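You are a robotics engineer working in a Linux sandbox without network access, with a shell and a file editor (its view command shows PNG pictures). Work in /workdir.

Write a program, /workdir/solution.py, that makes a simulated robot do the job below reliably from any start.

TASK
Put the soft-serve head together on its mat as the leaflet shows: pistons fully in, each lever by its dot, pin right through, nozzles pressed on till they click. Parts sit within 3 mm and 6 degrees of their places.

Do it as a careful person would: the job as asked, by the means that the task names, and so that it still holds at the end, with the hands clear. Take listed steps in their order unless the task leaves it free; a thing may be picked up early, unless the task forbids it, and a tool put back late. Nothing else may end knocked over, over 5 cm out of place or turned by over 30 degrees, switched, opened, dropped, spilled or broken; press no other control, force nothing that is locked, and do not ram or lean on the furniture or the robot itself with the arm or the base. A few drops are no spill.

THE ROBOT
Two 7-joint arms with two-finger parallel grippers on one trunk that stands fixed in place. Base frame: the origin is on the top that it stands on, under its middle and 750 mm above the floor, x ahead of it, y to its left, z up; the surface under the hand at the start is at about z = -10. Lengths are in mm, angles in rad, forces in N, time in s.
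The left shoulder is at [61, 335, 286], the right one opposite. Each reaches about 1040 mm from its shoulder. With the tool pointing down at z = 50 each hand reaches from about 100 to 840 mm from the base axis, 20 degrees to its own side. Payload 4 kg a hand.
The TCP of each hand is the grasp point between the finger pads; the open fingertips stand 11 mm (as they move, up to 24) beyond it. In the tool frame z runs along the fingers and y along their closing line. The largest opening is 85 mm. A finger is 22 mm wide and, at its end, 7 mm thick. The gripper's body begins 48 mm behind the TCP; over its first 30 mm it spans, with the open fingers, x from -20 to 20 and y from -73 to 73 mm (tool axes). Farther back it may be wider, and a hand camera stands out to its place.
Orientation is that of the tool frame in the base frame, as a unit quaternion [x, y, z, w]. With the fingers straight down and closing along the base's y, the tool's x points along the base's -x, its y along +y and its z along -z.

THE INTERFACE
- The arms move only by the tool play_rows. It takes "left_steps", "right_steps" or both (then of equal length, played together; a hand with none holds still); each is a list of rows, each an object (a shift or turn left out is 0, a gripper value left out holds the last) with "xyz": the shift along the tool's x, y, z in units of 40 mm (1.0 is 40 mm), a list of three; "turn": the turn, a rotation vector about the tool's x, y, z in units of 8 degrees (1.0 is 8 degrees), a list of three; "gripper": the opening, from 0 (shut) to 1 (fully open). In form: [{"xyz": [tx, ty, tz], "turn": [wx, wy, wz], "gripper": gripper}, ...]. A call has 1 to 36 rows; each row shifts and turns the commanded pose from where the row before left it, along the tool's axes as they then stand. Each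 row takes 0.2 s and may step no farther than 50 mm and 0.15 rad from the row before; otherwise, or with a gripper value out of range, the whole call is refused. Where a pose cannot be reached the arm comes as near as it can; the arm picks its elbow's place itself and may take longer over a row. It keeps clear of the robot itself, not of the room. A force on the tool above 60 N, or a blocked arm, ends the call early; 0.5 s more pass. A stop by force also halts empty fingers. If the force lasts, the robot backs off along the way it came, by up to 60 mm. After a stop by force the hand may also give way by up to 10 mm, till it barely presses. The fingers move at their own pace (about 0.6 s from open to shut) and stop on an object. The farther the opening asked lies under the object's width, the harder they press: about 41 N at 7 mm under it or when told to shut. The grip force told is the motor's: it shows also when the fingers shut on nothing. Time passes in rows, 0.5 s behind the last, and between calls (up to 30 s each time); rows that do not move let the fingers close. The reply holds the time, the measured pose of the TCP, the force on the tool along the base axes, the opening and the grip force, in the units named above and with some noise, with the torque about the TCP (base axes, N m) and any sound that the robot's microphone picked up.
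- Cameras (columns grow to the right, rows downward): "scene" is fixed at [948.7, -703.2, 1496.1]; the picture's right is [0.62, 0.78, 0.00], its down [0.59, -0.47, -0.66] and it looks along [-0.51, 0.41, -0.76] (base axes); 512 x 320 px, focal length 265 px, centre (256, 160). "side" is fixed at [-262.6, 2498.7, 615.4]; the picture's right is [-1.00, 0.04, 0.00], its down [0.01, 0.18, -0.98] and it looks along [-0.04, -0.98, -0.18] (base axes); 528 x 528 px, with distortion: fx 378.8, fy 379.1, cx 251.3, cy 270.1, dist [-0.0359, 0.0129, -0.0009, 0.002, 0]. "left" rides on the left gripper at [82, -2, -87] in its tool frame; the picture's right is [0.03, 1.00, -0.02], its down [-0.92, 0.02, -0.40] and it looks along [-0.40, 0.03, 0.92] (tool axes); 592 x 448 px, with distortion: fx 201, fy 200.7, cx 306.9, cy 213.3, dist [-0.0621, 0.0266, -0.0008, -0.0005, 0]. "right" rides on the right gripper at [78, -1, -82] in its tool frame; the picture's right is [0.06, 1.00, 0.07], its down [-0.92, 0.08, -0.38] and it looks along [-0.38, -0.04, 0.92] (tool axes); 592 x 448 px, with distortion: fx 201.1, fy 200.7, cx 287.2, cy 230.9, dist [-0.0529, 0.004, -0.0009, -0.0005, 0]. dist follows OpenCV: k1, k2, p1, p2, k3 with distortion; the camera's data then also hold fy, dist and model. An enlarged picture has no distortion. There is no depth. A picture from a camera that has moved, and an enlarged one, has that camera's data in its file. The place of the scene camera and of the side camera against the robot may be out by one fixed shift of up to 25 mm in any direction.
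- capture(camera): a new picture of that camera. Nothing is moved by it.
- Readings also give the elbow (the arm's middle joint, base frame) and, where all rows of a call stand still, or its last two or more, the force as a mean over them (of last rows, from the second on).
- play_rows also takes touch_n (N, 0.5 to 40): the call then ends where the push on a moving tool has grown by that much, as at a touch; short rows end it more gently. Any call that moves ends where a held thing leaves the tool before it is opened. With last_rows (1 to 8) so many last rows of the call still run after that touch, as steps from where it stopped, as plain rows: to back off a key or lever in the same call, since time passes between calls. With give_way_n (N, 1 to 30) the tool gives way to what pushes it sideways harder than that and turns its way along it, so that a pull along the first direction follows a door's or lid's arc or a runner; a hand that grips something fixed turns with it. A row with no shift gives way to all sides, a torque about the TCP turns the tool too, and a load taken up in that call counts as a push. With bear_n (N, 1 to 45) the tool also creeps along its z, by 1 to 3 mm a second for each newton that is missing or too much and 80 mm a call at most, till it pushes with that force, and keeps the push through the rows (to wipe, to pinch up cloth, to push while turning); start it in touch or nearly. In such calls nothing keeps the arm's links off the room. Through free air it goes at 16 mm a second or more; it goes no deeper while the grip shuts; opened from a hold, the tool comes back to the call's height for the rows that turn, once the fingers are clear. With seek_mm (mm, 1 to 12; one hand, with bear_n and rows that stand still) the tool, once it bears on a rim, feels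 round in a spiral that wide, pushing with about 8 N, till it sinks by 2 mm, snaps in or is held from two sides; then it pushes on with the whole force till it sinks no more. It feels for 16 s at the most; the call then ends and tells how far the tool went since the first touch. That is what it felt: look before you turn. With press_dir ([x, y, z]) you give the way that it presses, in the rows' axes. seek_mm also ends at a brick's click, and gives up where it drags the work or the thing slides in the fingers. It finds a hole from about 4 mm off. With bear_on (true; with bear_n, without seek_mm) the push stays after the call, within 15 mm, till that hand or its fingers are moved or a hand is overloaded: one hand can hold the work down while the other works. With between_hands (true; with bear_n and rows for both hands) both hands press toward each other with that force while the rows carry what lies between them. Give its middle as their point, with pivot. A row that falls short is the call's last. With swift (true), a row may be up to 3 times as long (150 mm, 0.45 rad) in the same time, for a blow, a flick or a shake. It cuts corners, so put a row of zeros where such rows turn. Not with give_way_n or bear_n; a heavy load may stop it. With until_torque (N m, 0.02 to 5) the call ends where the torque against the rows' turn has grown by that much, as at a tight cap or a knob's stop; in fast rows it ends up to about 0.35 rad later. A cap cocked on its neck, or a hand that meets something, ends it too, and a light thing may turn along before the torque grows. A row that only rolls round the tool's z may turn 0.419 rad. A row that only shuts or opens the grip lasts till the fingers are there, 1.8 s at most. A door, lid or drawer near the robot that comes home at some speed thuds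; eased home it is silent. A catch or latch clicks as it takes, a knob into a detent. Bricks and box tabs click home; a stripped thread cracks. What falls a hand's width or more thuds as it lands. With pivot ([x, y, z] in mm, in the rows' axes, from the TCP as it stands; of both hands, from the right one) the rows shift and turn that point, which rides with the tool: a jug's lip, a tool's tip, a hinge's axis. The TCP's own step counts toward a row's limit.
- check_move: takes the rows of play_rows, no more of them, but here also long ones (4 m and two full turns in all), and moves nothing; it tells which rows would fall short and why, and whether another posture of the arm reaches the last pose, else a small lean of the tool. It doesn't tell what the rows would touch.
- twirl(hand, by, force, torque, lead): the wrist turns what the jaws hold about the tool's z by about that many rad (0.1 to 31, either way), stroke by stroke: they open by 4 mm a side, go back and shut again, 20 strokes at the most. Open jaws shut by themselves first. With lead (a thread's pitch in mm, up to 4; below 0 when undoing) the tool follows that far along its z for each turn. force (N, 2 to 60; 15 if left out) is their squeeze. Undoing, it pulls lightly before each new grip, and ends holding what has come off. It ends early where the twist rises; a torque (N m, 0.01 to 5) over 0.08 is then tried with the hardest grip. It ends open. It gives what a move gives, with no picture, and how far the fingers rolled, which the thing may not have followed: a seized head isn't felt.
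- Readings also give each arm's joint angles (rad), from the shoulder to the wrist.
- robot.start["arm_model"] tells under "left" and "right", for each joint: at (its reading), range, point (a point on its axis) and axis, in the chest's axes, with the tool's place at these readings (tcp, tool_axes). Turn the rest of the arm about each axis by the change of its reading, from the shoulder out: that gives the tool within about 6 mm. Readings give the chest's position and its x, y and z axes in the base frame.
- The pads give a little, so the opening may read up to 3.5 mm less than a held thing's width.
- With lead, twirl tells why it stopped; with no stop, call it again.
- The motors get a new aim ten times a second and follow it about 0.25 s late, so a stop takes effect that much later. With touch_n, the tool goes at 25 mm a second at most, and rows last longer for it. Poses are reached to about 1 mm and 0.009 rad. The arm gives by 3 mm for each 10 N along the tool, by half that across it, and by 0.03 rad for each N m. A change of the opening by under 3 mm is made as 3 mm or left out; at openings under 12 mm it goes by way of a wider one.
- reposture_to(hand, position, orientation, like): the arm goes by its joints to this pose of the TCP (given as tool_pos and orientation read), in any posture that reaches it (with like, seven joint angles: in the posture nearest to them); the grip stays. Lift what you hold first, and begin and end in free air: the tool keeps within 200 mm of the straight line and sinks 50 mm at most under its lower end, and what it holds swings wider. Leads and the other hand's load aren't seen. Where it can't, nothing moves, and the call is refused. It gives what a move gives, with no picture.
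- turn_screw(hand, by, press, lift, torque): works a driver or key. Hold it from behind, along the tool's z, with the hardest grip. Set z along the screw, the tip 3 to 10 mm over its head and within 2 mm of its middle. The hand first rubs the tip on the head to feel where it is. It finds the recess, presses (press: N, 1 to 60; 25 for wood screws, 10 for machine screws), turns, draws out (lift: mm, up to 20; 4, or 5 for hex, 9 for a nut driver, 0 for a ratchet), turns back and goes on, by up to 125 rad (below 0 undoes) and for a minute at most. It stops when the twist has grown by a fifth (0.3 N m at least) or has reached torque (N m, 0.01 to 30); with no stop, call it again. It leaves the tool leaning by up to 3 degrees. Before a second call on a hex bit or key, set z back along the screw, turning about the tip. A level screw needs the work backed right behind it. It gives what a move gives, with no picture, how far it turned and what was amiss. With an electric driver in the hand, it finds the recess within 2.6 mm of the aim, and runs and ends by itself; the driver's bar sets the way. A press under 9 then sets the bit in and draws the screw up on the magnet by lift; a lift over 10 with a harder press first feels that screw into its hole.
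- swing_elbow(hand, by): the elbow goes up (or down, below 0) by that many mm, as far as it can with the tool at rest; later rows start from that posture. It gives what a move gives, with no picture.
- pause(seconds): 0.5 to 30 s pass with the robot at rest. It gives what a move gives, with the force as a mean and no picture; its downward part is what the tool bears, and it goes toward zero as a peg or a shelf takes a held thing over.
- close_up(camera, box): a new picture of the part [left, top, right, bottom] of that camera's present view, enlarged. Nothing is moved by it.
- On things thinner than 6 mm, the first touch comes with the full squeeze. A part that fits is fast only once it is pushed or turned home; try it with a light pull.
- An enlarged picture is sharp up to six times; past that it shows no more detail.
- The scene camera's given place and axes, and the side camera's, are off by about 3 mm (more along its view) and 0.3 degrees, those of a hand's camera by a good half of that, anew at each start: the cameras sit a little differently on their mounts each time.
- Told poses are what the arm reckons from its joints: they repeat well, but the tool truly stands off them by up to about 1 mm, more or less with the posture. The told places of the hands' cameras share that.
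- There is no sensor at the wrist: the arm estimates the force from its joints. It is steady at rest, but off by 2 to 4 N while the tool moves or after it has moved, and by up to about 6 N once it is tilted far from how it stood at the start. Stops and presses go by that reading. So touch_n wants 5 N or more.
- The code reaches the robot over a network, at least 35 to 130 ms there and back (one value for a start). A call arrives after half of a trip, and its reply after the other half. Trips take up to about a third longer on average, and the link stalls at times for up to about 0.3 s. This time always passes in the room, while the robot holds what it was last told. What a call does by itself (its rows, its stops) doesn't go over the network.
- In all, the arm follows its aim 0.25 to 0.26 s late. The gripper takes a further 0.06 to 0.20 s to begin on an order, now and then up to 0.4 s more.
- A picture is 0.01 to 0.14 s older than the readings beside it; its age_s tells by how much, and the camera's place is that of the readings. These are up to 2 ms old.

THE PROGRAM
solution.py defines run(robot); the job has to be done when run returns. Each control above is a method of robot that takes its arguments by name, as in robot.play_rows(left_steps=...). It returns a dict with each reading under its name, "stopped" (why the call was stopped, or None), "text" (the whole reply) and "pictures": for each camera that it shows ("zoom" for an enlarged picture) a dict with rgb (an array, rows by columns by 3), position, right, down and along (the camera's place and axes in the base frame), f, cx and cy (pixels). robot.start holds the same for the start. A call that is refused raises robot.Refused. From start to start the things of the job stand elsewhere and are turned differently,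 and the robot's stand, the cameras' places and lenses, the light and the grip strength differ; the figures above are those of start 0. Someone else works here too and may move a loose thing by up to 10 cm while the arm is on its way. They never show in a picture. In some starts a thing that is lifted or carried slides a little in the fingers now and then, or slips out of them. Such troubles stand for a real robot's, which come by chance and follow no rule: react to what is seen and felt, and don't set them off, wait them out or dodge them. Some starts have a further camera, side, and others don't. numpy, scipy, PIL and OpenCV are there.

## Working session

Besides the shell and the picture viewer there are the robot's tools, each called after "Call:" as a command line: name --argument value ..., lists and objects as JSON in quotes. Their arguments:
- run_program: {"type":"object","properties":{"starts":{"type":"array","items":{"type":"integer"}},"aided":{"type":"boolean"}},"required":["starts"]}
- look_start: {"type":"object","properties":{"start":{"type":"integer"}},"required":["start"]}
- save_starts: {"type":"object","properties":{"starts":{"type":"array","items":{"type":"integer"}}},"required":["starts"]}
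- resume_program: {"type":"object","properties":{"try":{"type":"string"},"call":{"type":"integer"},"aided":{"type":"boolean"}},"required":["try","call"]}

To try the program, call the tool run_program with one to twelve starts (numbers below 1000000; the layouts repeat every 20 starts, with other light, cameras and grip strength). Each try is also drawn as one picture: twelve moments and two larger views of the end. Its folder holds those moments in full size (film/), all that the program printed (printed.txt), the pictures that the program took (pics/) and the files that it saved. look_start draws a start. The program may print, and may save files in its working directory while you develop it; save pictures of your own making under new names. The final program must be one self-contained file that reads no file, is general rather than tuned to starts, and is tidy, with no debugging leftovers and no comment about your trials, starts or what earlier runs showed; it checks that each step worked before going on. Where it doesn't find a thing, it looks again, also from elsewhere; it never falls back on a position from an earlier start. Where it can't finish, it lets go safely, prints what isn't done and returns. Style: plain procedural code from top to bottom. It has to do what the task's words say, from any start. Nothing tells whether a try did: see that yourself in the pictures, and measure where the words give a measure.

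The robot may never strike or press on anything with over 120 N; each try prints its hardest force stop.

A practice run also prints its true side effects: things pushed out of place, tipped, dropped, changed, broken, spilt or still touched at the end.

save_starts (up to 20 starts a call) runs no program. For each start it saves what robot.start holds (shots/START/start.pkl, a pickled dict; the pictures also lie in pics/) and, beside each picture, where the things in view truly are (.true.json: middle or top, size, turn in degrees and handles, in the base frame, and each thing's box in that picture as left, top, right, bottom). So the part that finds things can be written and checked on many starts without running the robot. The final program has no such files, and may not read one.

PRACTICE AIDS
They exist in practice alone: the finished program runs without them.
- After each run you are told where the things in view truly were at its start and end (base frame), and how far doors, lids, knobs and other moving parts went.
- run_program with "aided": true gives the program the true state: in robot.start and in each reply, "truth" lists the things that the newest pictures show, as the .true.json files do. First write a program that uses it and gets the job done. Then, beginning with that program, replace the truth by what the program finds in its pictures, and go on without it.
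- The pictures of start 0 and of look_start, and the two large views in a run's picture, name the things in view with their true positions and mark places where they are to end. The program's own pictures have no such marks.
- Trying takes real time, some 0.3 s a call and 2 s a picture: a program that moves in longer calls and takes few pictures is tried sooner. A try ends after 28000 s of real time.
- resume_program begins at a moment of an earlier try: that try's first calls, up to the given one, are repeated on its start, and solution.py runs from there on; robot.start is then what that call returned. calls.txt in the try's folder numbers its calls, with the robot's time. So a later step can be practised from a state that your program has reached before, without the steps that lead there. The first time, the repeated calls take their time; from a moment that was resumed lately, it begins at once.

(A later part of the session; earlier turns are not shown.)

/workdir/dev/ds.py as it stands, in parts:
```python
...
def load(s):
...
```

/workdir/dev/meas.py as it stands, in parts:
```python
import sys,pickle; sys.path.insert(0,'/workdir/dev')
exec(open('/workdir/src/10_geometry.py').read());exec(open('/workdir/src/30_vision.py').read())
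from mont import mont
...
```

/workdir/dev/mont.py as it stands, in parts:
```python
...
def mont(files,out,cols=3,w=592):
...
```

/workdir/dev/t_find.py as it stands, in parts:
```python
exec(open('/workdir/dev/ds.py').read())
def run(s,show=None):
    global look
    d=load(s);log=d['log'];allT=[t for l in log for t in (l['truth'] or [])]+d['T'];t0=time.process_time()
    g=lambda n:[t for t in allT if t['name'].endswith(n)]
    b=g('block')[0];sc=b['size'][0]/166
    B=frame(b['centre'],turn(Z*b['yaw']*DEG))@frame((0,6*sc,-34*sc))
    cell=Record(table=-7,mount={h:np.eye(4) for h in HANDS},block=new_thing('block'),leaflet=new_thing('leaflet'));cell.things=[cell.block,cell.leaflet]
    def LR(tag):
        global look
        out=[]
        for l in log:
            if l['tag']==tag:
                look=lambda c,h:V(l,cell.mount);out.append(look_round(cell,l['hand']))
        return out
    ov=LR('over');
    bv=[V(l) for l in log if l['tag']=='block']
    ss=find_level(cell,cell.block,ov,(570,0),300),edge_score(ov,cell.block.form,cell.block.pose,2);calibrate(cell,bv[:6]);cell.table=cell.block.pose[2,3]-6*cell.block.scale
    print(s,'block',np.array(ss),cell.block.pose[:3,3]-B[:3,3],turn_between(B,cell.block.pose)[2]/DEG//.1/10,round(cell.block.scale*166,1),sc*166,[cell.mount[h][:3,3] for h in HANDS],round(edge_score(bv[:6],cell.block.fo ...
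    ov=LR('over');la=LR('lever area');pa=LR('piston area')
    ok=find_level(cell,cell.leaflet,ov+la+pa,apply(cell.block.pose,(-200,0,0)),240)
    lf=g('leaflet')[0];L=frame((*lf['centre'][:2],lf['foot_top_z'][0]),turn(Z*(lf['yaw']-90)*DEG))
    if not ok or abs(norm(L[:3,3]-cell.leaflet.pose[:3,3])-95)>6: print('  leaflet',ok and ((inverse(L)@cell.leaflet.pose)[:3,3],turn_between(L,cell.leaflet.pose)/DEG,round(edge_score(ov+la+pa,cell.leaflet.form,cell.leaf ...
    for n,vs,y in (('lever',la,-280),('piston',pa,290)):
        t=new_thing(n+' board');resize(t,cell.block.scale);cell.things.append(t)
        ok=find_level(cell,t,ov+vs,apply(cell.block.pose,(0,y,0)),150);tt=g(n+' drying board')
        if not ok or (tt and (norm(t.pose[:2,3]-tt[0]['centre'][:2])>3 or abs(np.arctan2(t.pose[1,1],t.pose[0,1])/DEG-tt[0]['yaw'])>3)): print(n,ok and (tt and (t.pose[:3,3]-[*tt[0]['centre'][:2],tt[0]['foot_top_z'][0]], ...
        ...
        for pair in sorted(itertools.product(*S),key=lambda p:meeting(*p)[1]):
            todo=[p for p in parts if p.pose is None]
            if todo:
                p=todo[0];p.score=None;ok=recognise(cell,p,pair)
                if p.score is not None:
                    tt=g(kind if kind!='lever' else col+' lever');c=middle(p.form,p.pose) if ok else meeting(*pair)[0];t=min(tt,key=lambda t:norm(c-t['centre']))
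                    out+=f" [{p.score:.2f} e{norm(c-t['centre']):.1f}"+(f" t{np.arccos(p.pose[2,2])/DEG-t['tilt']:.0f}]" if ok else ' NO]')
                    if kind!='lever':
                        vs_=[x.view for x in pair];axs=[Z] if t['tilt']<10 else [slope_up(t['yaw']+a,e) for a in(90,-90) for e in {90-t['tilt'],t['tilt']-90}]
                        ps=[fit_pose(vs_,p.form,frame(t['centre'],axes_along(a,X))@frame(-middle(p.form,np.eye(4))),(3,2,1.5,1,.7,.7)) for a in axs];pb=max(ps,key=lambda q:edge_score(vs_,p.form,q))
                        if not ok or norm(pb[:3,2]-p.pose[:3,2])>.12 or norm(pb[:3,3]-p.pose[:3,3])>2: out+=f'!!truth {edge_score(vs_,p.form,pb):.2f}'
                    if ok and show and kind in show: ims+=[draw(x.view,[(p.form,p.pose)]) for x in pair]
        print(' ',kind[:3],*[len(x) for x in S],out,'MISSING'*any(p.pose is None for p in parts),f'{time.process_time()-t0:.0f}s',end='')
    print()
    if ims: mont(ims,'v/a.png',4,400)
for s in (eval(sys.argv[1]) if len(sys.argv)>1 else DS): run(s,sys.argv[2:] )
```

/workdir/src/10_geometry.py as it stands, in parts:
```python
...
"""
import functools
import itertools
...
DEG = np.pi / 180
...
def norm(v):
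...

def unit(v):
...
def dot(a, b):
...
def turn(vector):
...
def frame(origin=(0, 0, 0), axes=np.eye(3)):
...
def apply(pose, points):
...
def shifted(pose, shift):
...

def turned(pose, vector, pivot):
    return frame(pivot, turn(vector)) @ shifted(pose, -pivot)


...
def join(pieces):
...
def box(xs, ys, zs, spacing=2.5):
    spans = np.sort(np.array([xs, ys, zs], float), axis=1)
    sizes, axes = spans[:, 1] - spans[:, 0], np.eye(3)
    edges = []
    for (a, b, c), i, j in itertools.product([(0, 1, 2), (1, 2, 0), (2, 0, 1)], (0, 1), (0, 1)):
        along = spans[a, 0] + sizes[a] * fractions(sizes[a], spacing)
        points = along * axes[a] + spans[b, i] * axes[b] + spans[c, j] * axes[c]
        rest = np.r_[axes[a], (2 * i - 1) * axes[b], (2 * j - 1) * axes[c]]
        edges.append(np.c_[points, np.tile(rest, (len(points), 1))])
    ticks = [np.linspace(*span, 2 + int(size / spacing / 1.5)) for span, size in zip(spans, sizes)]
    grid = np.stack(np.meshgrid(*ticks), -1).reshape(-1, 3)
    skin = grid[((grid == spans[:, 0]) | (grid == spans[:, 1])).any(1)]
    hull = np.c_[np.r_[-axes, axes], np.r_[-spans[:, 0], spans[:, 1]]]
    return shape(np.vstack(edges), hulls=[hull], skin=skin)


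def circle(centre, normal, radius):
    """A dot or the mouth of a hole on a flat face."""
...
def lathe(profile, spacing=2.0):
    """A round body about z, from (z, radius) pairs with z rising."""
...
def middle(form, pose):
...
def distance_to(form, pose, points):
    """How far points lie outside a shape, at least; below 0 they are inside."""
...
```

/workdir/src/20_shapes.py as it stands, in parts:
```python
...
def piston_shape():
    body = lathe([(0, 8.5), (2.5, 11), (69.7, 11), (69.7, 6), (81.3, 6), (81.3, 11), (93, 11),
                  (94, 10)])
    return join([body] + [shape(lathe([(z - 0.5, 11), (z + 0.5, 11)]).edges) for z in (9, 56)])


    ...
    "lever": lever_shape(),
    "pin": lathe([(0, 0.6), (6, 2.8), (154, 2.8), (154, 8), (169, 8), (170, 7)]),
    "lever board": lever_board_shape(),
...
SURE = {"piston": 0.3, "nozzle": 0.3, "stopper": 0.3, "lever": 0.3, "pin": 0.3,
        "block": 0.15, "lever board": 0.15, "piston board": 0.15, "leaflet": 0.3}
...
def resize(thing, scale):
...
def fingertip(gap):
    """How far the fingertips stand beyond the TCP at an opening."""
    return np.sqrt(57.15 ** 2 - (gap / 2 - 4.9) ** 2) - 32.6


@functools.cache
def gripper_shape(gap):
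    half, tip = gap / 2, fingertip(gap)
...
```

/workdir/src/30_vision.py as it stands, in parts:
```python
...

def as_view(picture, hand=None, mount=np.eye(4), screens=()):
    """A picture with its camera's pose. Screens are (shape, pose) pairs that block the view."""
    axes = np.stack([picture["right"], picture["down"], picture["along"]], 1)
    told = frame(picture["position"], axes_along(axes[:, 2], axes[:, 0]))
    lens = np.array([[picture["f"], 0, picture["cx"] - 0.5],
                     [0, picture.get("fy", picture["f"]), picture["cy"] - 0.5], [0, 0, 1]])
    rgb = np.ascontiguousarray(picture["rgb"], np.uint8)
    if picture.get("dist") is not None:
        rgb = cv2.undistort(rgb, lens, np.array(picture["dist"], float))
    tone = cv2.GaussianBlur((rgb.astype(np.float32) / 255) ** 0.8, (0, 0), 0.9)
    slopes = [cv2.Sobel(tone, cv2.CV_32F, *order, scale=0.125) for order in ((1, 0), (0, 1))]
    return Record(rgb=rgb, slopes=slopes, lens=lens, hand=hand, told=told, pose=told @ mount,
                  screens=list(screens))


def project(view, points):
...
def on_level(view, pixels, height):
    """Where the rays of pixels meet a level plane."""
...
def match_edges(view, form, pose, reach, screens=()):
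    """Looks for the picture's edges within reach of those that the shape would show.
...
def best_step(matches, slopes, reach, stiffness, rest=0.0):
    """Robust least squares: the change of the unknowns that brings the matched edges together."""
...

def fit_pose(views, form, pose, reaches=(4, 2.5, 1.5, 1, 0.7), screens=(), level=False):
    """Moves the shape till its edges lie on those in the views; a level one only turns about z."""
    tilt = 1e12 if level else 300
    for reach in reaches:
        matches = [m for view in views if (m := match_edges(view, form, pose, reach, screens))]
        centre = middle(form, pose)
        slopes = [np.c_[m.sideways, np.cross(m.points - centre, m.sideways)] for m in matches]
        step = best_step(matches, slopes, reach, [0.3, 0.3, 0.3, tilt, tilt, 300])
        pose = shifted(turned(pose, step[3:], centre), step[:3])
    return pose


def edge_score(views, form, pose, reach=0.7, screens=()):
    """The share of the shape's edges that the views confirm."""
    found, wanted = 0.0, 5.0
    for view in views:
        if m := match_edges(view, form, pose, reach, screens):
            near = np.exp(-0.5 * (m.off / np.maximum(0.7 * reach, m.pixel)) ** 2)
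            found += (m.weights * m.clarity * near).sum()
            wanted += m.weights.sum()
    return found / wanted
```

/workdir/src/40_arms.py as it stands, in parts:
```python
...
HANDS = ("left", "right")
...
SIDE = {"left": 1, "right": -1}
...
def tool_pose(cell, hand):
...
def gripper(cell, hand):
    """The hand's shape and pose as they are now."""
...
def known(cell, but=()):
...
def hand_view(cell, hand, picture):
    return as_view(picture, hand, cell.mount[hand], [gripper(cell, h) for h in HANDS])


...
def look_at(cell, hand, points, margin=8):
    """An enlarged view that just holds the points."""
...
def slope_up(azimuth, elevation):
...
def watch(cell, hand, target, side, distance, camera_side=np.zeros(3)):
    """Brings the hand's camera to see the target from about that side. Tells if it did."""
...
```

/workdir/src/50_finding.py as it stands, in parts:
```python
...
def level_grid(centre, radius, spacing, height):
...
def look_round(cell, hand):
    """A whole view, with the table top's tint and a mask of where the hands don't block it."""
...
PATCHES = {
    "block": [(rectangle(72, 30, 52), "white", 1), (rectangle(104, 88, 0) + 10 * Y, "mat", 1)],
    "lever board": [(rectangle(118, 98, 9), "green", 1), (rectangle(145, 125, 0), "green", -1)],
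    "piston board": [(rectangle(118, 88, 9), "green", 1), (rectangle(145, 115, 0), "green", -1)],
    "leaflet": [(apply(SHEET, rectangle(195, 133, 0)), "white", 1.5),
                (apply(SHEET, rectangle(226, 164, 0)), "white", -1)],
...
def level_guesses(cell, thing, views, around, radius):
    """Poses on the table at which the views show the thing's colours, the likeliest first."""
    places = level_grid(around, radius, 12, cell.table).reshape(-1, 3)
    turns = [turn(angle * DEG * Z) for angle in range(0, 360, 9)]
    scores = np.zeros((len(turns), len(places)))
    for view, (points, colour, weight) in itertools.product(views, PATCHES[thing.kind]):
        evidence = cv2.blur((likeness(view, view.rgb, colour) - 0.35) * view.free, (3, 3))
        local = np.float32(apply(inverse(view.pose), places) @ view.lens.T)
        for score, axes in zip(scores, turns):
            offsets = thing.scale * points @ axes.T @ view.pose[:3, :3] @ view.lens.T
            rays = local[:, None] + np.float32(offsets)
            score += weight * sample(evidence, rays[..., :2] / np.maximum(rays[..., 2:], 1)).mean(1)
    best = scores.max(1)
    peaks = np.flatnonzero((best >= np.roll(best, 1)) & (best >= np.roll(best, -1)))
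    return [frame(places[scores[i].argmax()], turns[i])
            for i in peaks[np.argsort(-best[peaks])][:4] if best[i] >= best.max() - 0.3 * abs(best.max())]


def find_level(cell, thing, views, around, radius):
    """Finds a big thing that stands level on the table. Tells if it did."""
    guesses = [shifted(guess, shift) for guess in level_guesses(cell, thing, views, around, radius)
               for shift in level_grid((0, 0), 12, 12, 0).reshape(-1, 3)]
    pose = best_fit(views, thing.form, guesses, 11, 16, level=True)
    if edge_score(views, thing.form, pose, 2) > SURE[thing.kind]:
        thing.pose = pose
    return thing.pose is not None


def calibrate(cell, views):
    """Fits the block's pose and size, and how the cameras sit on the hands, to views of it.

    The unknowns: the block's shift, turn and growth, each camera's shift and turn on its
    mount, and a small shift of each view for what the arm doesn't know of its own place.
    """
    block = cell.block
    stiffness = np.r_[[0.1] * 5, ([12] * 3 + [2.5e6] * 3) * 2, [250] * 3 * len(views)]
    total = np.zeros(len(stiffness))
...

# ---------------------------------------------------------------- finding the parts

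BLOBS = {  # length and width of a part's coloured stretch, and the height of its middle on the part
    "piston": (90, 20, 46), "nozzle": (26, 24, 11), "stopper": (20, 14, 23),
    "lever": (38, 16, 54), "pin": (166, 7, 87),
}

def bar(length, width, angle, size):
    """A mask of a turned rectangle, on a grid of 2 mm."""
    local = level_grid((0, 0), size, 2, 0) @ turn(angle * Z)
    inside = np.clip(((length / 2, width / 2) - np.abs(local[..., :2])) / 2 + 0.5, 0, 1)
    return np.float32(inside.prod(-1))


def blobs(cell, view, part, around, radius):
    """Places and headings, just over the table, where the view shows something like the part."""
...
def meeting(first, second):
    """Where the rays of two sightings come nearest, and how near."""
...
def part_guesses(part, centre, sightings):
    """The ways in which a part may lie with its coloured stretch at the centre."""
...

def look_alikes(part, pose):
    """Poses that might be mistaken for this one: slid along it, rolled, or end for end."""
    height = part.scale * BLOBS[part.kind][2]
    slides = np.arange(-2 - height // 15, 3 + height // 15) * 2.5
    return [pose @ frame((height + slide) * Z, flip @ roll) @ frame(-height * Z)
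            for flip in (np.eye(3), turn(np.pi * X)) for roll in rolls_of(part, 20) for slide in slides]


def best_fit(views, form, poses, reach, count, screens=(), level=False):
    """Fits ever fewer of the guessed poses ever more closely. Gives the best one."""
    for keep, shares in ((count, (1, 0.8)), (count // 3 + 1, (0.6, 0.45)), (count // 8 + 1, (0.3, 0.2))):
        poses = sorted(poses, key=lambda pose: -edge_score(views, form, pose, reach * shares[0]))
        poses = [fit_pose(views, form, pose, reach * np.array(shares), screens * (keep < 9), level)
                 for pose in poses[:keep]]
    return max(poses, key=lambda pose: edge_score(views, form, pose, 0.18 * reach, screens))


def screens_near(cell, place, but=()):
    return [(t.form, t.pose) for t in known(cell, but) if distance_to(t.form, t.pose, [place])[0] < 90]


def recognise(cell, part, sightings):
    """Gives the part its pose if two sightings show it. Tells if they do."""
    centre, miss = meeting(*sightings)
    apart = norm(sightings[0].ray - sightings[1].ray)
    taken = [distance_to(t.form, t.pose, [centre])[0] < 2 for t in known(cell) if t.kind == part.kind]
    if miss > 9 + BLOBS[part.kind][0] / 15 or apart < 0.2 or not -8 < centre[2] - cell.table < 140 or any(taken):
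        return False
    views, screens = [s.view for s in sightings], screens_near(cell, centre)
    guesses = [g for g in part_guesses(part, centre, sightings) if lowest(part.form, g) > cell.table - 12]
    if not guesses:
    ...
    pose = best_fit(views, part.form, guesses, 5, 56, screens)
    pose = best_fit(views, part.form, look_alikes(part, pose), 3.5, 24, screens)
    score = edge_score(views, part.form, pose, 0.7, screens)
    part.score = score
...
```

```bash
cd /workdir && python - <<'E'
p='src/50_finding.py';s=open(p).read()
i=s.index("def calibrate(");j=s.index("# ---------------------------------------------------------------- finding the parts")
s=s[:i]+'''def calibrate(cell, pad_views, block_views):
    """Fits how the cameras sit on the hands, and the block's pose and size, to views of the
    hands' own open pads and of the block.

    The unknowns: each camera's shift and turn on its mount, the block's shift, turn and
    growth, and a small shift of each view for what the arm doesn't know of its own place.
    """
    block = cell.block
    stiffness = np.r_[[25, 25, 8, 3e6, 3e6, 3e6] * 2, [0.1] * 5, [250] * 3 * len(block_views)]
    total = np.r_[cell.mount["left"], cell.mount["right"], np.zeros(len(stiffness) - 12)]
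    for reach in (3.5, 3, 2.5, 2, 1.5, 1, 0.7, 0.7):
        targets = [(view, block.form, block.pose) for view in block_views]
        targets += [(view, PADS, view.tool) for view in pad_views]
        matches, slopes = [], []
        for i, (view, form, pose) in enumerate(targets):
            if m := match_edges(view, form, pose, reach):
                slope = np.zeros((len(m.off), len(total)))
                first, axes = 6 * HANDS.index(view.hand), view.pose[:3, :3]
                swings = np.cross(m.points - view.pose[:3, 3], m.sideways)
                slope[:, first:first + 6] = -np.c_[m.sideways @ axes, swings @ axes]
                if i < len(block_views):
                    arms = m.points - pose[:3, 3]
                    slope[:, 12:17] = np.c_[m.sideways, np.cross(arms, m.sideways) @ Z, dot(arms, m.sideways)]
                    slope[:, 17 + 3 * i:20 + 3 * i] = -m.sideways
                matches.append(m)
                slopes.append(slope)
        step = best_step(matches, slopes, reach, stiffness, -total)
        total += step
        if block_views:
            block.pose = shifted(turned(block.pose, step[15] * Z, block.pose[:3, 3]), step[12:15])
            resize(block, block.scale * (1 + step[16]))
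        cell.mount = dict(zip(HANDS, total[:12].reshape(2, 6)))
        slacks = list(total[17:].reshape(-1, 3)) + [0] * len(pad_views)
        for view, slack in zip(block_views + pad_views, slacks):
            view.pose = shifted(mounted(view.told, cell.mount[view.hand]), slack)


def size_block(cell, views):
    """Gives the roughly placed block the size and pose that suit the views best."""
    block, rough, fits = cell.block, cell.block.pose, []
    for scale in np.arange(0.91, 1.1, 0.03):
        resize(block, scale)
        guesses = [shifted(rough, rise * Z) for rise in range(-16, 17, 4)]
        pose = best_fit(views, block.form, guesses, 6, 3, level=True)
        fits.append((edge_score(views, block.form, pose, 1.5), scale, pose))
    _, scale, block.pose = max(fits, key=lambda fit: fit[0])
    resize(block, scale)


'''+s[j:]
i=s.index("def look_alikes(");j=s.index("def best_fit(")
s=s[:i]+'''def look_alikes(part, pose):
    """Poses that might be mistaken for this one: slid along, rolled, end for end or askew."""
    height = part.scale * BLOBS[part.kind][2]
    slides = np.arange(-2 - height // 15, 3 + height // 15) * 2.5
    changes = [frame(slide * Z, flip @ roll) for flip in (np.eye(3), turn(np.pi * X))
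               for roll in rolls_of(part, 20) for slide in (slides if part.kind != "lever" else [0])]
    changes += [frame(2.5 * jolt[:3], turn(jolt[3:] * 3.5 / height)) for jolt in JOLTS]
    return [pose @ frame(height * Z) @ change @ frame(-height * Z) for change in changes]


'''+s[j:]
s=s.replace('''def bar(''','''JOLTS = np.random.default_rng(0).normal(size=(60, 6))


def bar(''').replace("}\n\n\nJOLTS","}\nJOLTS")
s=s.replace('''    pose = best_fit(views, part.form, look_alikes(part, pose), 3.5, 24, screens)
''','''    for reach in (4, 3):
        pose = best_fit(views, part.form, look_alikes(part, pose), reach, 24, screens)
''')
s=s.replace("places = level_grid(around, radius, 12, cell.table)","places = level_grid(around, radius, 16, cell.table)").replace("for angle in range(0, 360, 9)]\n    scores","for angle in range(0, 360, 10)]\n    scores")
open(p,'w').write(s)

p='src/30_vision.py';s=open(p).read()
s=s.replace('''def as_view(picture, hand=None, mount=np.eye(4), screens=()):''','''def mounted(told, mount):
    """A camera's true pose, from the told one and its shift and turn on its mount."""
    return told @ frame(mount[:3], turn(mount[3:]))


def as_view(picture, mount=np.zeros(6), screens=()):''')
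s=s.replace('''    return Record(rgb=rgb, slopes=slopes, lens=lens, hand=hand, told=told, pose=told @ mount,
                  screens=list(screens))''','''    return Record(rgb=rgb, slopes=slopes, lens=lens, told=told, pose=mounted(told, mount),
                  screens=list(screens))''')
open(p,'w').write(s)
p='src/40_arms.py';s=open(p).read()
s=s.replace('''    return as_view(picture, hand, cell.mount[hand], [gripper(cell, h) for h in HANDS])''','''    view = as_view(picture, cell.mount[hand], [gripper(cell, h) for h in HANDS])
    view.hand, view.tool = hand, tool_pose(cell, hand)
    return view''')
open(p,'w').write(s)
p='src/20_shapes.py';s=open(p).read()
s=s.replace("(gap / 2 - 4.9)","(gap / 2 - 5.8)")
s=s.replace('''@functools.cache
def gripper_shape''','''def pads_shape():
    """The open fingers' pads in the tool frame, with only their straight, free edges."""
    pads = join([box((-11, 11), (42.6 * side, 50.1 * side), (-26.3, 11.2), 1.5) for side in (-1, 1)])
    x, y, z = pads.edges[:, :3].T
    pads.edges = pads.edges[((abs(x) < 6) | (z < 6)) & ((abs(y) < 50) | (z > 0))]
    return pads


PADS = pads_shape()


@functools.cache
def gripper_shape''')
s=s.replace('''"pin": lathe([(0, 0.6), (6, 2.8), (154, 2.8), (154, 8), (169, 8), (170, 7)]),''','''"pin": join([lathe([(0, 0.6), (6, 2.8)], 0.5), lathe([(6, 2.8), (154, 2.8)], 5),
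                 lathe([(154, 8), (169, 8), (170, 7)], 1)]),''')
s=s.replace('''                  (94, 10)])''','''                  (94, 10)], 3)''')
open(p,'w').write(s)
p='dev/t_find.py';s=open(p).read()
s=s.replace("np.eye(4) for h in HANDS","np.zeros(6) for h in HANDS")
s=s.replace("    ov=LR('over');\n","    pv=LR('over')+LR('lever area')\n    for v in pv: v.screens=[]\n    calibrate(cell,pv,[]);ov=LR('over')\n")
s=s.replace("calibrate(cell,bv[:6])","size_block(cell,bv[:2]);calibrate(cell,pv,bv[:6])").replace("cell.mount[h][:3,3]","cell.mount[h]/[1,1,1,DEG,DEG,DEG]")
open(p,'w').write(s)
for p in ('dev/ds.py','dev/xcommon.py'):
    s=open(p).read().replace("np.eye(4) for h in HANDS","np.zeros(6) for h in HANDS");open(p,'w').write(s)
E
cat > dev/tf.sh <<'E'
export OMP_NUM_THREADS=1 OPENBLAS_NUM_THREADS=1; cd /workdir; (python dev/t_find.py "DS[:6]" > /tmp/a.txt 2>&1 &  python dev/t_find.py "DS[6:]" > /tmp/b.txt 2>&1; wait); cat /tmp/a.txt /tmp/b.txt | sed 's/np.float64//g;s/array//g;s/ t-\?[012]\]/]/g;s/\[0\./[./g'
E
bash dev/tf.sh
```

```text
0 block [1.   0.45] [-0.4  -0.29 -0.86] 0.4 159.6 159.0 [([-0.04, -1.36,  0.84,  0.17, -0.16,  0.27]), ([ 1.67,  0.15, -1.81, -0.02, -0.09,  0.04])] 0.71
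9.7
  pis 4 4  [.73 e1.8] [.68 e1.5] [.73 e1.7]  7s  pin 3 3  [.36 e2.7]!!truth 0.35  2s  noz 5 5  [.59 e2.5] [.59 e2.2] [.61 e2.8]  4s  sto 2 2  [.64 e2.8 t3] [.54 e3.4]  4s  lev 1 1  [.44 e1.9]  4s  lev 1 1  [.51 e4.2]  4s  lev 1 1  [.54 e1.4]  5s
2 block [1.   0.23] [ 0.39 -0.42  0.05] -0.5 178.0 178.0 [([-2.81,  0.28,  0.47,  0.05, -0.06,  0.02]), ([ 1.47, -0.03, -0.78, -0.02, -0.04, -0.02])] 0.76
9.7
  pis 3 5  [.42 e7.2]!!truth 0.62 [.62 e0.9] [.61 e1.3]  5s  pin 3 3  [.33 e390.8]!!truth 0.33  2s  noz 5 5  [.63 e0.7] [.64 e1.0] [.61 e1.0]  4s  sto 2 2  [.72 e1.3 t3] [.61 e1.3]  4s  lev 1 1  [.64 e0.8]  5s  lev 1 1  [.58 e16.2]  4s  lev 2 1  [.59 e1.3]  5s
3 block [1.   0.49] [-0.33 -0.51  0.46] -0.1 169.7 170.0 [([ 1.44, -0.31,  1.64,  0.03,  0.11, -0.1 ]), ([-0.8 , -0.5 ,  2.1 ,  0.08, -0.12, -0.15])] 0.71
9.2
  pis 3 3  [.73 e0.5] [.66 e0.7] [.71 e0.8]  6s  pin 3 3  [.37 e0.8]  2s  noz 5 5  [.58 e0.6 t4] [.56 e0.7] [.60 e0.7]  4s  sto 2 2  [.60 e0.6] [.56 e0.9]  3s  lev 2 1  [.51 e1.3]  4s  lev 1 1  [.51 e1.2]  4s  lev 1 1  [.56 e0.6]  5s
7 block [1.   0.55] [ 1.31 -0.03 -0.72] -0.4 166.2 166.0 [([ 2.16,  0.09, -1.8 ,  0.03, -0.03,  0.1 ]), ([ 0.61, -1.06, -2.47,  0.05,  0.06, -0.03])] 0.72
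9.2
  pis 3 3  [.54 e1.6] [.73 e0.8] [.48 e5.4 t-3]!!truth 0.60  6s  pin 3 3  [.41 e1.5]  2s  noz 5 5  [.55 e1.8] [.61 e2.3] [.58 e1.6]  4s  sto 2 2  [.57 e1.6] [.61 e2.4 t4]  3s  lev 1 1  [.60 e1.2]  4s  lev 1 1  [.54 e2.8]  4s  lev 1 1  [.51 e1.7]  4s
9 block [1.   0.37] [ 1.02 -0.4  -1.51] 0.2 172.6 172.0 [([ 0.57,  1.46, -0.65, -0.06, -0.04,  0.12]), ([ 0.66, -0.84,  3.95,  0.1 ,  0.11,  0.04])] 0.74
9.0
  pis 3 3  [.72 e1.1] [.64 e1.3] [.68 e0.7]  6s  pin 3 3  [.22 e139.2 NO]!!truth 0.36 MISSING 2s  noz 5 5  [.62 e2.1] [.56 e1.6] [.56 e1.6]  4s  sto 2 2  [.60 e2.3] [.58 e2.4]  4s  lev 1 1  [.61 e2.0]  4s  lev 1 1  [.55 e2.9]  4s  lev 1 1  [.63 e2.2]  4s
10 block [1.   0.61] [ 0.23  0.22 -0.29] 0.3 166.7 167.0 [([ 0.64,  0.49, -3.26,  0.1 ,  0.07,  0.  ]), ([ 0.54, -0.24, -0.01,  0.03,  0.01,  0.01])] 0.76
8.9
  pis 3 4  [.57 e0.7] [.60 e0.7] [.56 e0.3]  7s  pin 3 3  [.36 e1.0]  3s  noz 5 5  [.53 e1.8] [.56 e0.9] [.58 e1.1]  4s  sto 2 2  [.58 e1.1] [.59 e2.0]  4s  lev 1 1  [.60 e2.0]  5s  lev 1 1  [.55 e2.5]  5s  lev 1 2  [.62 e1.5]  5s
11 block [1.   0.43] [ 0.3   0.31 -1.02] 0.2 160.9 161.0 [([ 0.17,  0.25, -1.51,  0.03,  0.1 , -0.04]), ([ 0.19,  0.54, -2.81, -0.2 ,  0.17, -0.08])] 0.73
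9.8
  pis 4 3  [.71 e0.9] [.73 e1.1] [.66 e2.1]  7s  pin 3 3  [.36 e1.1]  3s  noz 5 5  [.58 e0.8 t-3] [.61 e1.1] [.31 e114.1 t-70]!!truth 0.47  4s  sto 3 2  [.56 e1.3] [.62 e0.5]  4s  lev 1 1  [.46 e0.7]  4s  lev 1 2  [.62 e1.4]  5s  lev 1 2  [.60 e1.0]  5s
13 block [1.   0.33] [-0.45 -0.11  0.04] -0.5 155.4 155.0 [([-1.58,  1.06,  0.86, -0.02,  0.12,  0.06]), ([-0.27,  0.46,  1.28, -0.01, -0.05,  0.03])] 0.73
9.6
  pis 3 3  [.64 e0.5] [.71 e0.6] [.71 e0.4]  6s  pin 3 3  [.35 e0.6]  2s  noz 5 5  [.43 e116.2 t19]!!truth 0.43 [.56 e0.6] [.46 e0.2]  4s  sto 2 2  [.47 e0.7] [.58 e0.6]  4s  lev 3 1  [.56 e0.7]  6s  lev 2 2  [.47 e0.6]  5s  lev 1 1  [.54 e0.4]  5s
14 block [1.  0.3] [ 0.13  0.04 -0.28] 0.3 154.5 154.0 [([ 0.21,  0.8 , -0.28, -0.01, -0.1 , -0.01]), ([-0.6 ,  0.05, -0.88,  0.  ,  0.01, -0.02])] 0.76
9.7
  pis 4 3  [.78 e0.6] [.75 e0.6] [.75 e0.7]  6s  pin 3 3  [.37 e1.4]!!truth 0.36  2s  noz 5 5  [.30 e124.2 t-36]!!truth 0.49 [.60 e0.8] [.63 e0.8]  3s  sto 2 2  [.53 e1.0] [.58 e0.9]  3s  lev 3 1  [.55 e0.3]  5s  lev 1 1  [.57 e0.9]  5s  lev 2 1  [.56 e1.1]  5s
15 block [1.   0.53] [-0.34  0.02 -0.05] -0.5 163.1 163.0 [([-1.73, -0.11,  1.47, -0.02,  0.05,  0.02]), ([ 1.19, -0.82, -4.79, -0.01,  0.02, -0.03])] 0.75
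9.2
  pis 3 3  [.57 e1.0] [.69 e1.7] [.75 e0.9]  6s  pin 3 3  [.33 e318.7 t-16]!!truth 0.41  2s  noz 5 5  [.63 e1.1] [.57 e1.0] [.53 e1.0 t3]  4s  sto 2 2  [.69 e1.6] [.54 e1.2]  3s  lev 1 1  [.58 e1.6]  4s  lev 1 2  [.62 e0.7]  4s  lev 1 1  [.51 e1.0]  4s
19 block [1.   0.54] [-0.36 -0.15  0.24] -0.4 168.2 168.0 [([ 0.05, -0.24,  0.29,  0.06,  0.08, -0.03]), ([ 0.36, -0.01,  1.85,  0.07, -0.  , -0.01])] 0.74
9.1
  pis 4 4  [.77 e0.9] [.76 e0.5] [.72 e0.9]  6s  pin 3 3  MISSING 1s  noz 5 5  [.68 e1.2] [.62 e1.3] [.62 e0.7]  4s  sto 2 2  [.65 e1.3] [.34 e12.6 t4]!!truth 0.56  4s  lev 1 1  [.60 e1.4]  5s  lev 2 1  [.62 e1.3]  4s  lev 1 1  [.65 e1.1]  5s
37 block [1.   0.41] [-0.47  1.52 -4.23] 0.1 161.2 160.0 [([-2.  ,  0.33, -3.6 ,  0.14,  0.05, -0.06]), ([ 0.69, -1.11,  5.09,  0.  ,  0.12, -0.  ])] 0.61
9.6
  pis 5 3  [.51 e2.8] [.48 e3.0] [.49 e2.9]  6s  pin 2 3  [.22 e124.1 NO]!!truth 0.30 MISSING 2s  noz 5 5  [.58 e7.9] [.50 e7.4] [.45 e7.1]!!truth 0.32  4s  sto 2 2  [.64 e9.8]!!truth 0.39 [.48 e12.5]!!truth 0.31  3s  lev 1 1  [.53 e8.5]  4s  lev 2 3  [.47 e5.9]  5s  lev 1 1  [.48 e7.2 t-4]  5s
```

```bash
cd /workdir && python - <<'E'
p='dev/t_find.py';s=open(p).read()
s=s.replace("if ok and show and kind in show: ims+=","if ok and show and norm(c-t['centre'])>5: IMS.extend(").replace("for x in pair]\n        print","for x in pair])\n        print")
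s=s.replace("    if ims: mont(ims,'v/a.png',4,400)\n","IMS=[]\n")
s=s.replace("        out=''\n","        out=''\n        if kind=='pin' and show:\n            for v,ss in zip(vs,S):\n                im=v.rgb[:,:,::-1].copy()\n                for k,x in enumerate(ss):\n                    c=on_level(v,project(v,v.pose[:3,3]+100*x.ray),cell.table+20);a,b=np.int32(project(v,[c-80*x.along,c+80*x.along]));cv2.circle(im,tuple(a.tolist()),6,(0,120*k,255),2);cv2.circle(im,tuple(b.tolist()),6,(0,120*k,255),2)\n                if s in(2,19): IMS.append(im)\n")
s+="if IMS: mont(IMS,'v/a.png',4,380)\n"
open(p,'w').write(s)
E
export OMP_NUM_THREADS=1 OPENBLAS_NUM_THREADS=1; python dev/t_find.py "[2,13,19]" x > /dev/null
```

```text
(no output)
```

View /workdir/v/a.png

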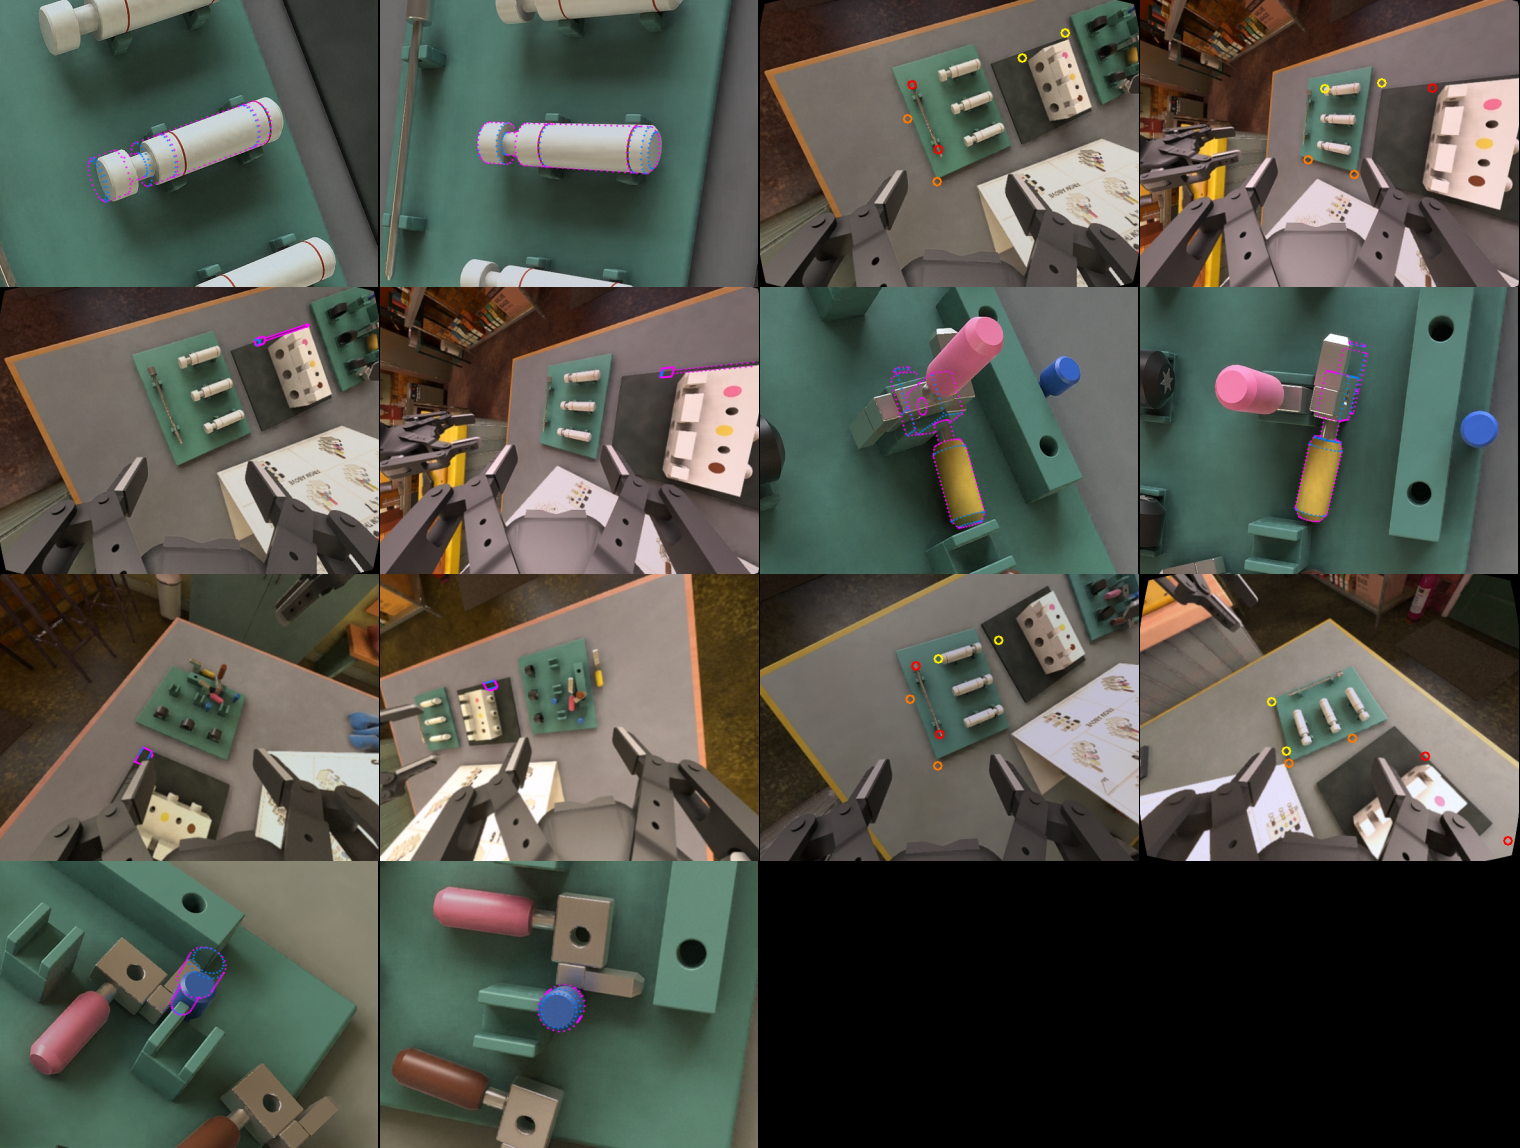

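```bash
cd /workdir && python - <<'E'
exec(open('dev/ds.py').read())
for s in (0,2,13):
    d=load(s);allT=[t for l in d['log'] for t in (l['truth'] or [])]+d['T']
    print([t for t in allT if 'block' in t['name']][0]['size'],[t for t in allT if ' mat' in t['name']][0],{t['name'] for t in allT})
p='src/50_finding.py';s=open(p).read()
i=s.index("def look_alikes(");j=s.index("def screens_near(")
s=s[:i]+'''def look_alikes(part, pose, views):
    """Poses that might be mistaken for this one: slid, rolled, end for end, askew or nearer."""
    height = part.scale * BLOBS[part.kind][2]
    slides = np.arange(-2 - height // 15, 3 + height // 15) * 2.5
    changes = [frame(slide * Z, flip @ roll) for flip in (np.eye(3), turn(np.pi * X))
               for roll in rolls_of(part, 20) for slide in (slides if part.kind != "lever" else [0])]
    changes += [frame(2.5 * jolt[:3], turn(jolt[3:] * 3.5 / height)) for jolt in JOLTS]
    return ([pose @ frame(height * Z) @ change @ frame(-height * Z) for change in changes]
            + [shifted(pose, by * unit(view.pose[:3, 3] - apply(pose, height * Z)))
               for view in views for by in range(-15, 16, 3)])


def best_fit(views, form, poses, reach, count, screens=(), hold=FREE):
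    """Fits ever fewer of the guessed poses ever more closely. Gives the best one."""
    for keep, shares in ((count, (1, 0.8)), (count // 3 + 1, (0.6, 0.45)), (count // 8 + 1, (0.3, 0.2))):
        poses = sorted(poses, key=lambda pose: -edge_score(views, form, pose, reach * shares[0]))
        poses = [fit_pose(views, form, pose, reach * np.array(shares), screens * (keep < 9), hold)
                 for pose in poses[:keep]]
    return max(poses, key=lambda pose: edge_score(views, form, pose, 0.18 * reach))


def screens_near(cell, place, but=()):
    return [(t.form, t.pose) for t in known(cell, but) if distance_to(t.form, t.pose, [place])[0] < 90]


def recognise(cell, part, sightings):
    """Gives the part its pose if two sightings show it."""
    centre, miss = meeting(*sightings)
    apart = norm(sightings[0].ray - sightings[1].ray)
    taken = [distance_to(t.form, t.pose, [centre])[0] < 2 for t in known(cell) if t.kind == part.kind]
    if miss > 9 + BLOBS[part.kind][0] / 15 or apart < 0.2 or not -8 < centre[2] - cell.table < 140 or any(taken):
        return
    views, screens = [s.view for s in sightings], screens_near(cell, centre)
    pose = best_fit(views, part.form, part_guesses(part, centre, sightings), 5, 48, screens)
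    for reach in (4, 3):
        pose = best_fit(views, part.form, look_alikes(part, pose, views), reach, 16, screens)
    part.score = min(edge_score([view], part.form, pose, 0.9, screens) for view in views)
    if part.score > SURE[part.kind]:
        part.pose = pose


def missing(things):
    return [thing for thing in things if thing.pose is None]


def spot(cell, hand, wide, parts, around, earlier):
    """Looks closely at whatever may be one of these like parts, and pairs it with earlier sightings."""
    kind, sightings = parts[0].kind, []
    for place, along in itertools.islice(blobs(cell, wide, parts[0], around, 330), len(parts) + 2):
        margin = 1.25 * norm(parts[0].form.skin - BLOBS[kind][2] * Z).max() + 6
        new = Record(ray=unit(place - wide.pose[:3, 3]), along=along, view=look_at(cell, hand, place, margin))
        for old in sorted(earlier, key=lambda old: meeting(old, new)[1])[:2]:
            if missing(parts):
                recognise(cell, missing(parts)[0], (old, new))
        sightings.append(new)
        if not missing(parts):
            break
    earlier += sightings


VIEWPOINTS = [(-80, 66, 320), (100, 68, 320), (180, 62, 270), (0, 74, 250), (-130, 48, 250), (130, 48, 250)]


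def search(cell, things, around, viewpoints=VIEWPOINTS):
    """Looks at a place on the table from one side after another till the things are found."""
    hand = "left" if around[1] > 0 else "right"
    around, wides, sightings = np.r_[around[:2], cell.table], [], collections.defaultdict(list)
    for azimuth, elevation, distance in viewpoints:
        if missing(things) and watch(cell, hand, around, slope_up(azimuth * SIDE[hand], elevation), distance):
            wides.append(look_round(cell, hand))
            for thing in things:
                if thing.kind in PATCHES:
                    find_level(cell, thing, wides, around, 170)
            for colour in dict.fromkeys(thing.colour for thing in missing(things) if thing.colour):
                parts = [thing for thing in missing(things) if thing.colour == colour]
                spot(cell, hand, wides[-1], parts, around, sightings[colour])


'''
s=s.replace("level=True)","hold=LEVEL)")
s=s.replace('''    guesses = [shifted(guess, shift) for guess in level_guesses(cell, thing, views, around, radius)
               for shift in level_grid((0, 0), 12, 12, 0).reshape(-1, 3)]
''','''    guesses = [thing.pose]
    if thing.pose is None:
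        guesses = [shifted(guess, shift) for guess in level_guesses(cell, thing, views, around, radius)
                   for shift in level_grid((0, 0), 12, 12, 0).reshape(-1, 3)]
''')
s=s.replace("normal(size=(60, 6))","normal(size=(40, 6))")
open(p,'w').write(s)
p='src/30_vision.py';s=open(p).read()
i=s.index("def fit_pose(");j=s.index("def edge_score(")
s=s[:i]+'''# How firmly a fit is held to its first guess, in shift and in turn.
FREE = (0.3, 0.3, 0.3, 300, 300, 300)
LEVEL = (0.3, 0.3, 0.3, 1e12, 1e12, 300)
CLOSE = (10, 10, 10, 8e3, 8e3, 8e3)
STANDING = (1, 1, 100, 1e12, 1e12, 300)


def fit_pose(views, form, pose, reaches, screens=(), hold=FREE):
    """Moves the shape till its edges lie on those in the views, looking ever less far for them."""
    total = np.zeros(6)
    for reach in reaches:
        matches = [m for view in views if (m := match_edges(view, form, pose, reach, screens))]
        centre = middle(form, pose)
        slopes = [np.c_[m.sideways, np.cross(m.points - centre, m.sideways)] for m in matches]
        step = best_step(matches, slopes, reach, hold, -total)
        pose, total = shifted(turned(pose, step[3:], centre), step[:3]), total + step
    return pose


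'''+s[j:]
open(p,'w').write(s)
p='src/10_geometry.py';s=open(p).read()
s=s.replace("import functools","import collections\nimport functools")
s=s.replace('''def turned(''','''def along(pose, distance):
    """The pose, or each of many, moved along its own z."""
    return pose @ frame(distance * Z)


def turned(''')
s=s.replace("        along = spans[a, 0] +","        steps = spans[a, 0] +").replace("points = along * axes[a]","points = steps * axes[a]")
open(p,'w').write(s)
E
grep -n "along\b" src/*.py | grep -v '"""' | grep -v '^src/[0-9a-z_]*.py:[0-9]*:#' | grep -v axes_along
```

```text
[159.0, 65.0, 81.0] {'name': 'rubber bar mat', 'centre': [496.0, 155.0, -7.0], 'size': [246.0, 233.0, 6.0], 'yaw': 124.0, 'tilt': 0, 'foot_top_z': [-10.0, -4.0]} {'brown lever', 'lever drying board', 'dispenser block', 'piston', 'blue napkin', 'air bleed stopper', 'pink lever', 'star nozzle', 'yellow lever', 'pivot pin', 'rubber bar mat', 'soft-serve head leaflet', 'piston drying board'}
[178.0, 73.0, 90.0] {'name': 'rubber bar mat', 'centre': [612.0, 149.0, 1.0], 'size': [257.0, 232.0, 6.0], 'yaw': 83.0, 'tilt': 0, 'foot_top_z': [-2.0, 4.0]} {'brown lever', 'lever drying board', 'dispenser block', 'piston', 'air bleed stopper', 'pink lever', 'star nozzle', 'yellow lever', 'pivot pin', 'rubber bar mat', 'soft-serve head leaflet', 'piston drying board'}
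[155.0, 64.0, 79.0] {'name': 'rubber bar mat', 'centre': [650.0, -14.0, 1.0], 'size': [237.0, 218.0, 6.0], 'yaw': 100.0, 'tilt': 0, 'foot_top_z': [-2.0, 4.0]} {'brown lever', 'lever drying board', 'dispenser block', 'piston', 'air bleed stopper', 'pink lever', 'star nozzle', 'yellow lever', 'pivot pin', 'rubber bar mat', 'soft-serve head leaflet', 'piston drying board'}
src/10_geometry.py:69:def along(pose, distance):
src/30_vision.py:10:    axes = np.stack([picture["right"], picture["down"], picture["along"]], 1)
src/40_arms.py:39:    along = np.minimum((UPPER_ARM ** 2 - FOREARM ** 2 + length ** 2) / (2 * length), UPPER_ARM)
src/40_arms.py:41:    upper = along * line + np.sqrt(np.maximum(UPPER_ARM ** 2 - along ** 2, 0)) * out
src/50_finding.py:55:    along = np.linspace(-1, 1, 7)[:-1]
src/50_finding.py:56:    side = np.c_[along, np.ones(6)]
src/50_finding.py:219:        axes = [Z] + [turn(angle * DEG * unit(np.cross(s.along, s.ray))) @ s.along
src/50_finding.py:275:    for place, along in itertools.islice(blobs(cell, wide, parts[0], around, 330), len(parts) + 2):
src/50_finding.py:277:        new = Record(ray=unit(place - wide.pose[:3, 3]), along=along, view=look_at(cell, hand, place, margin))
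```

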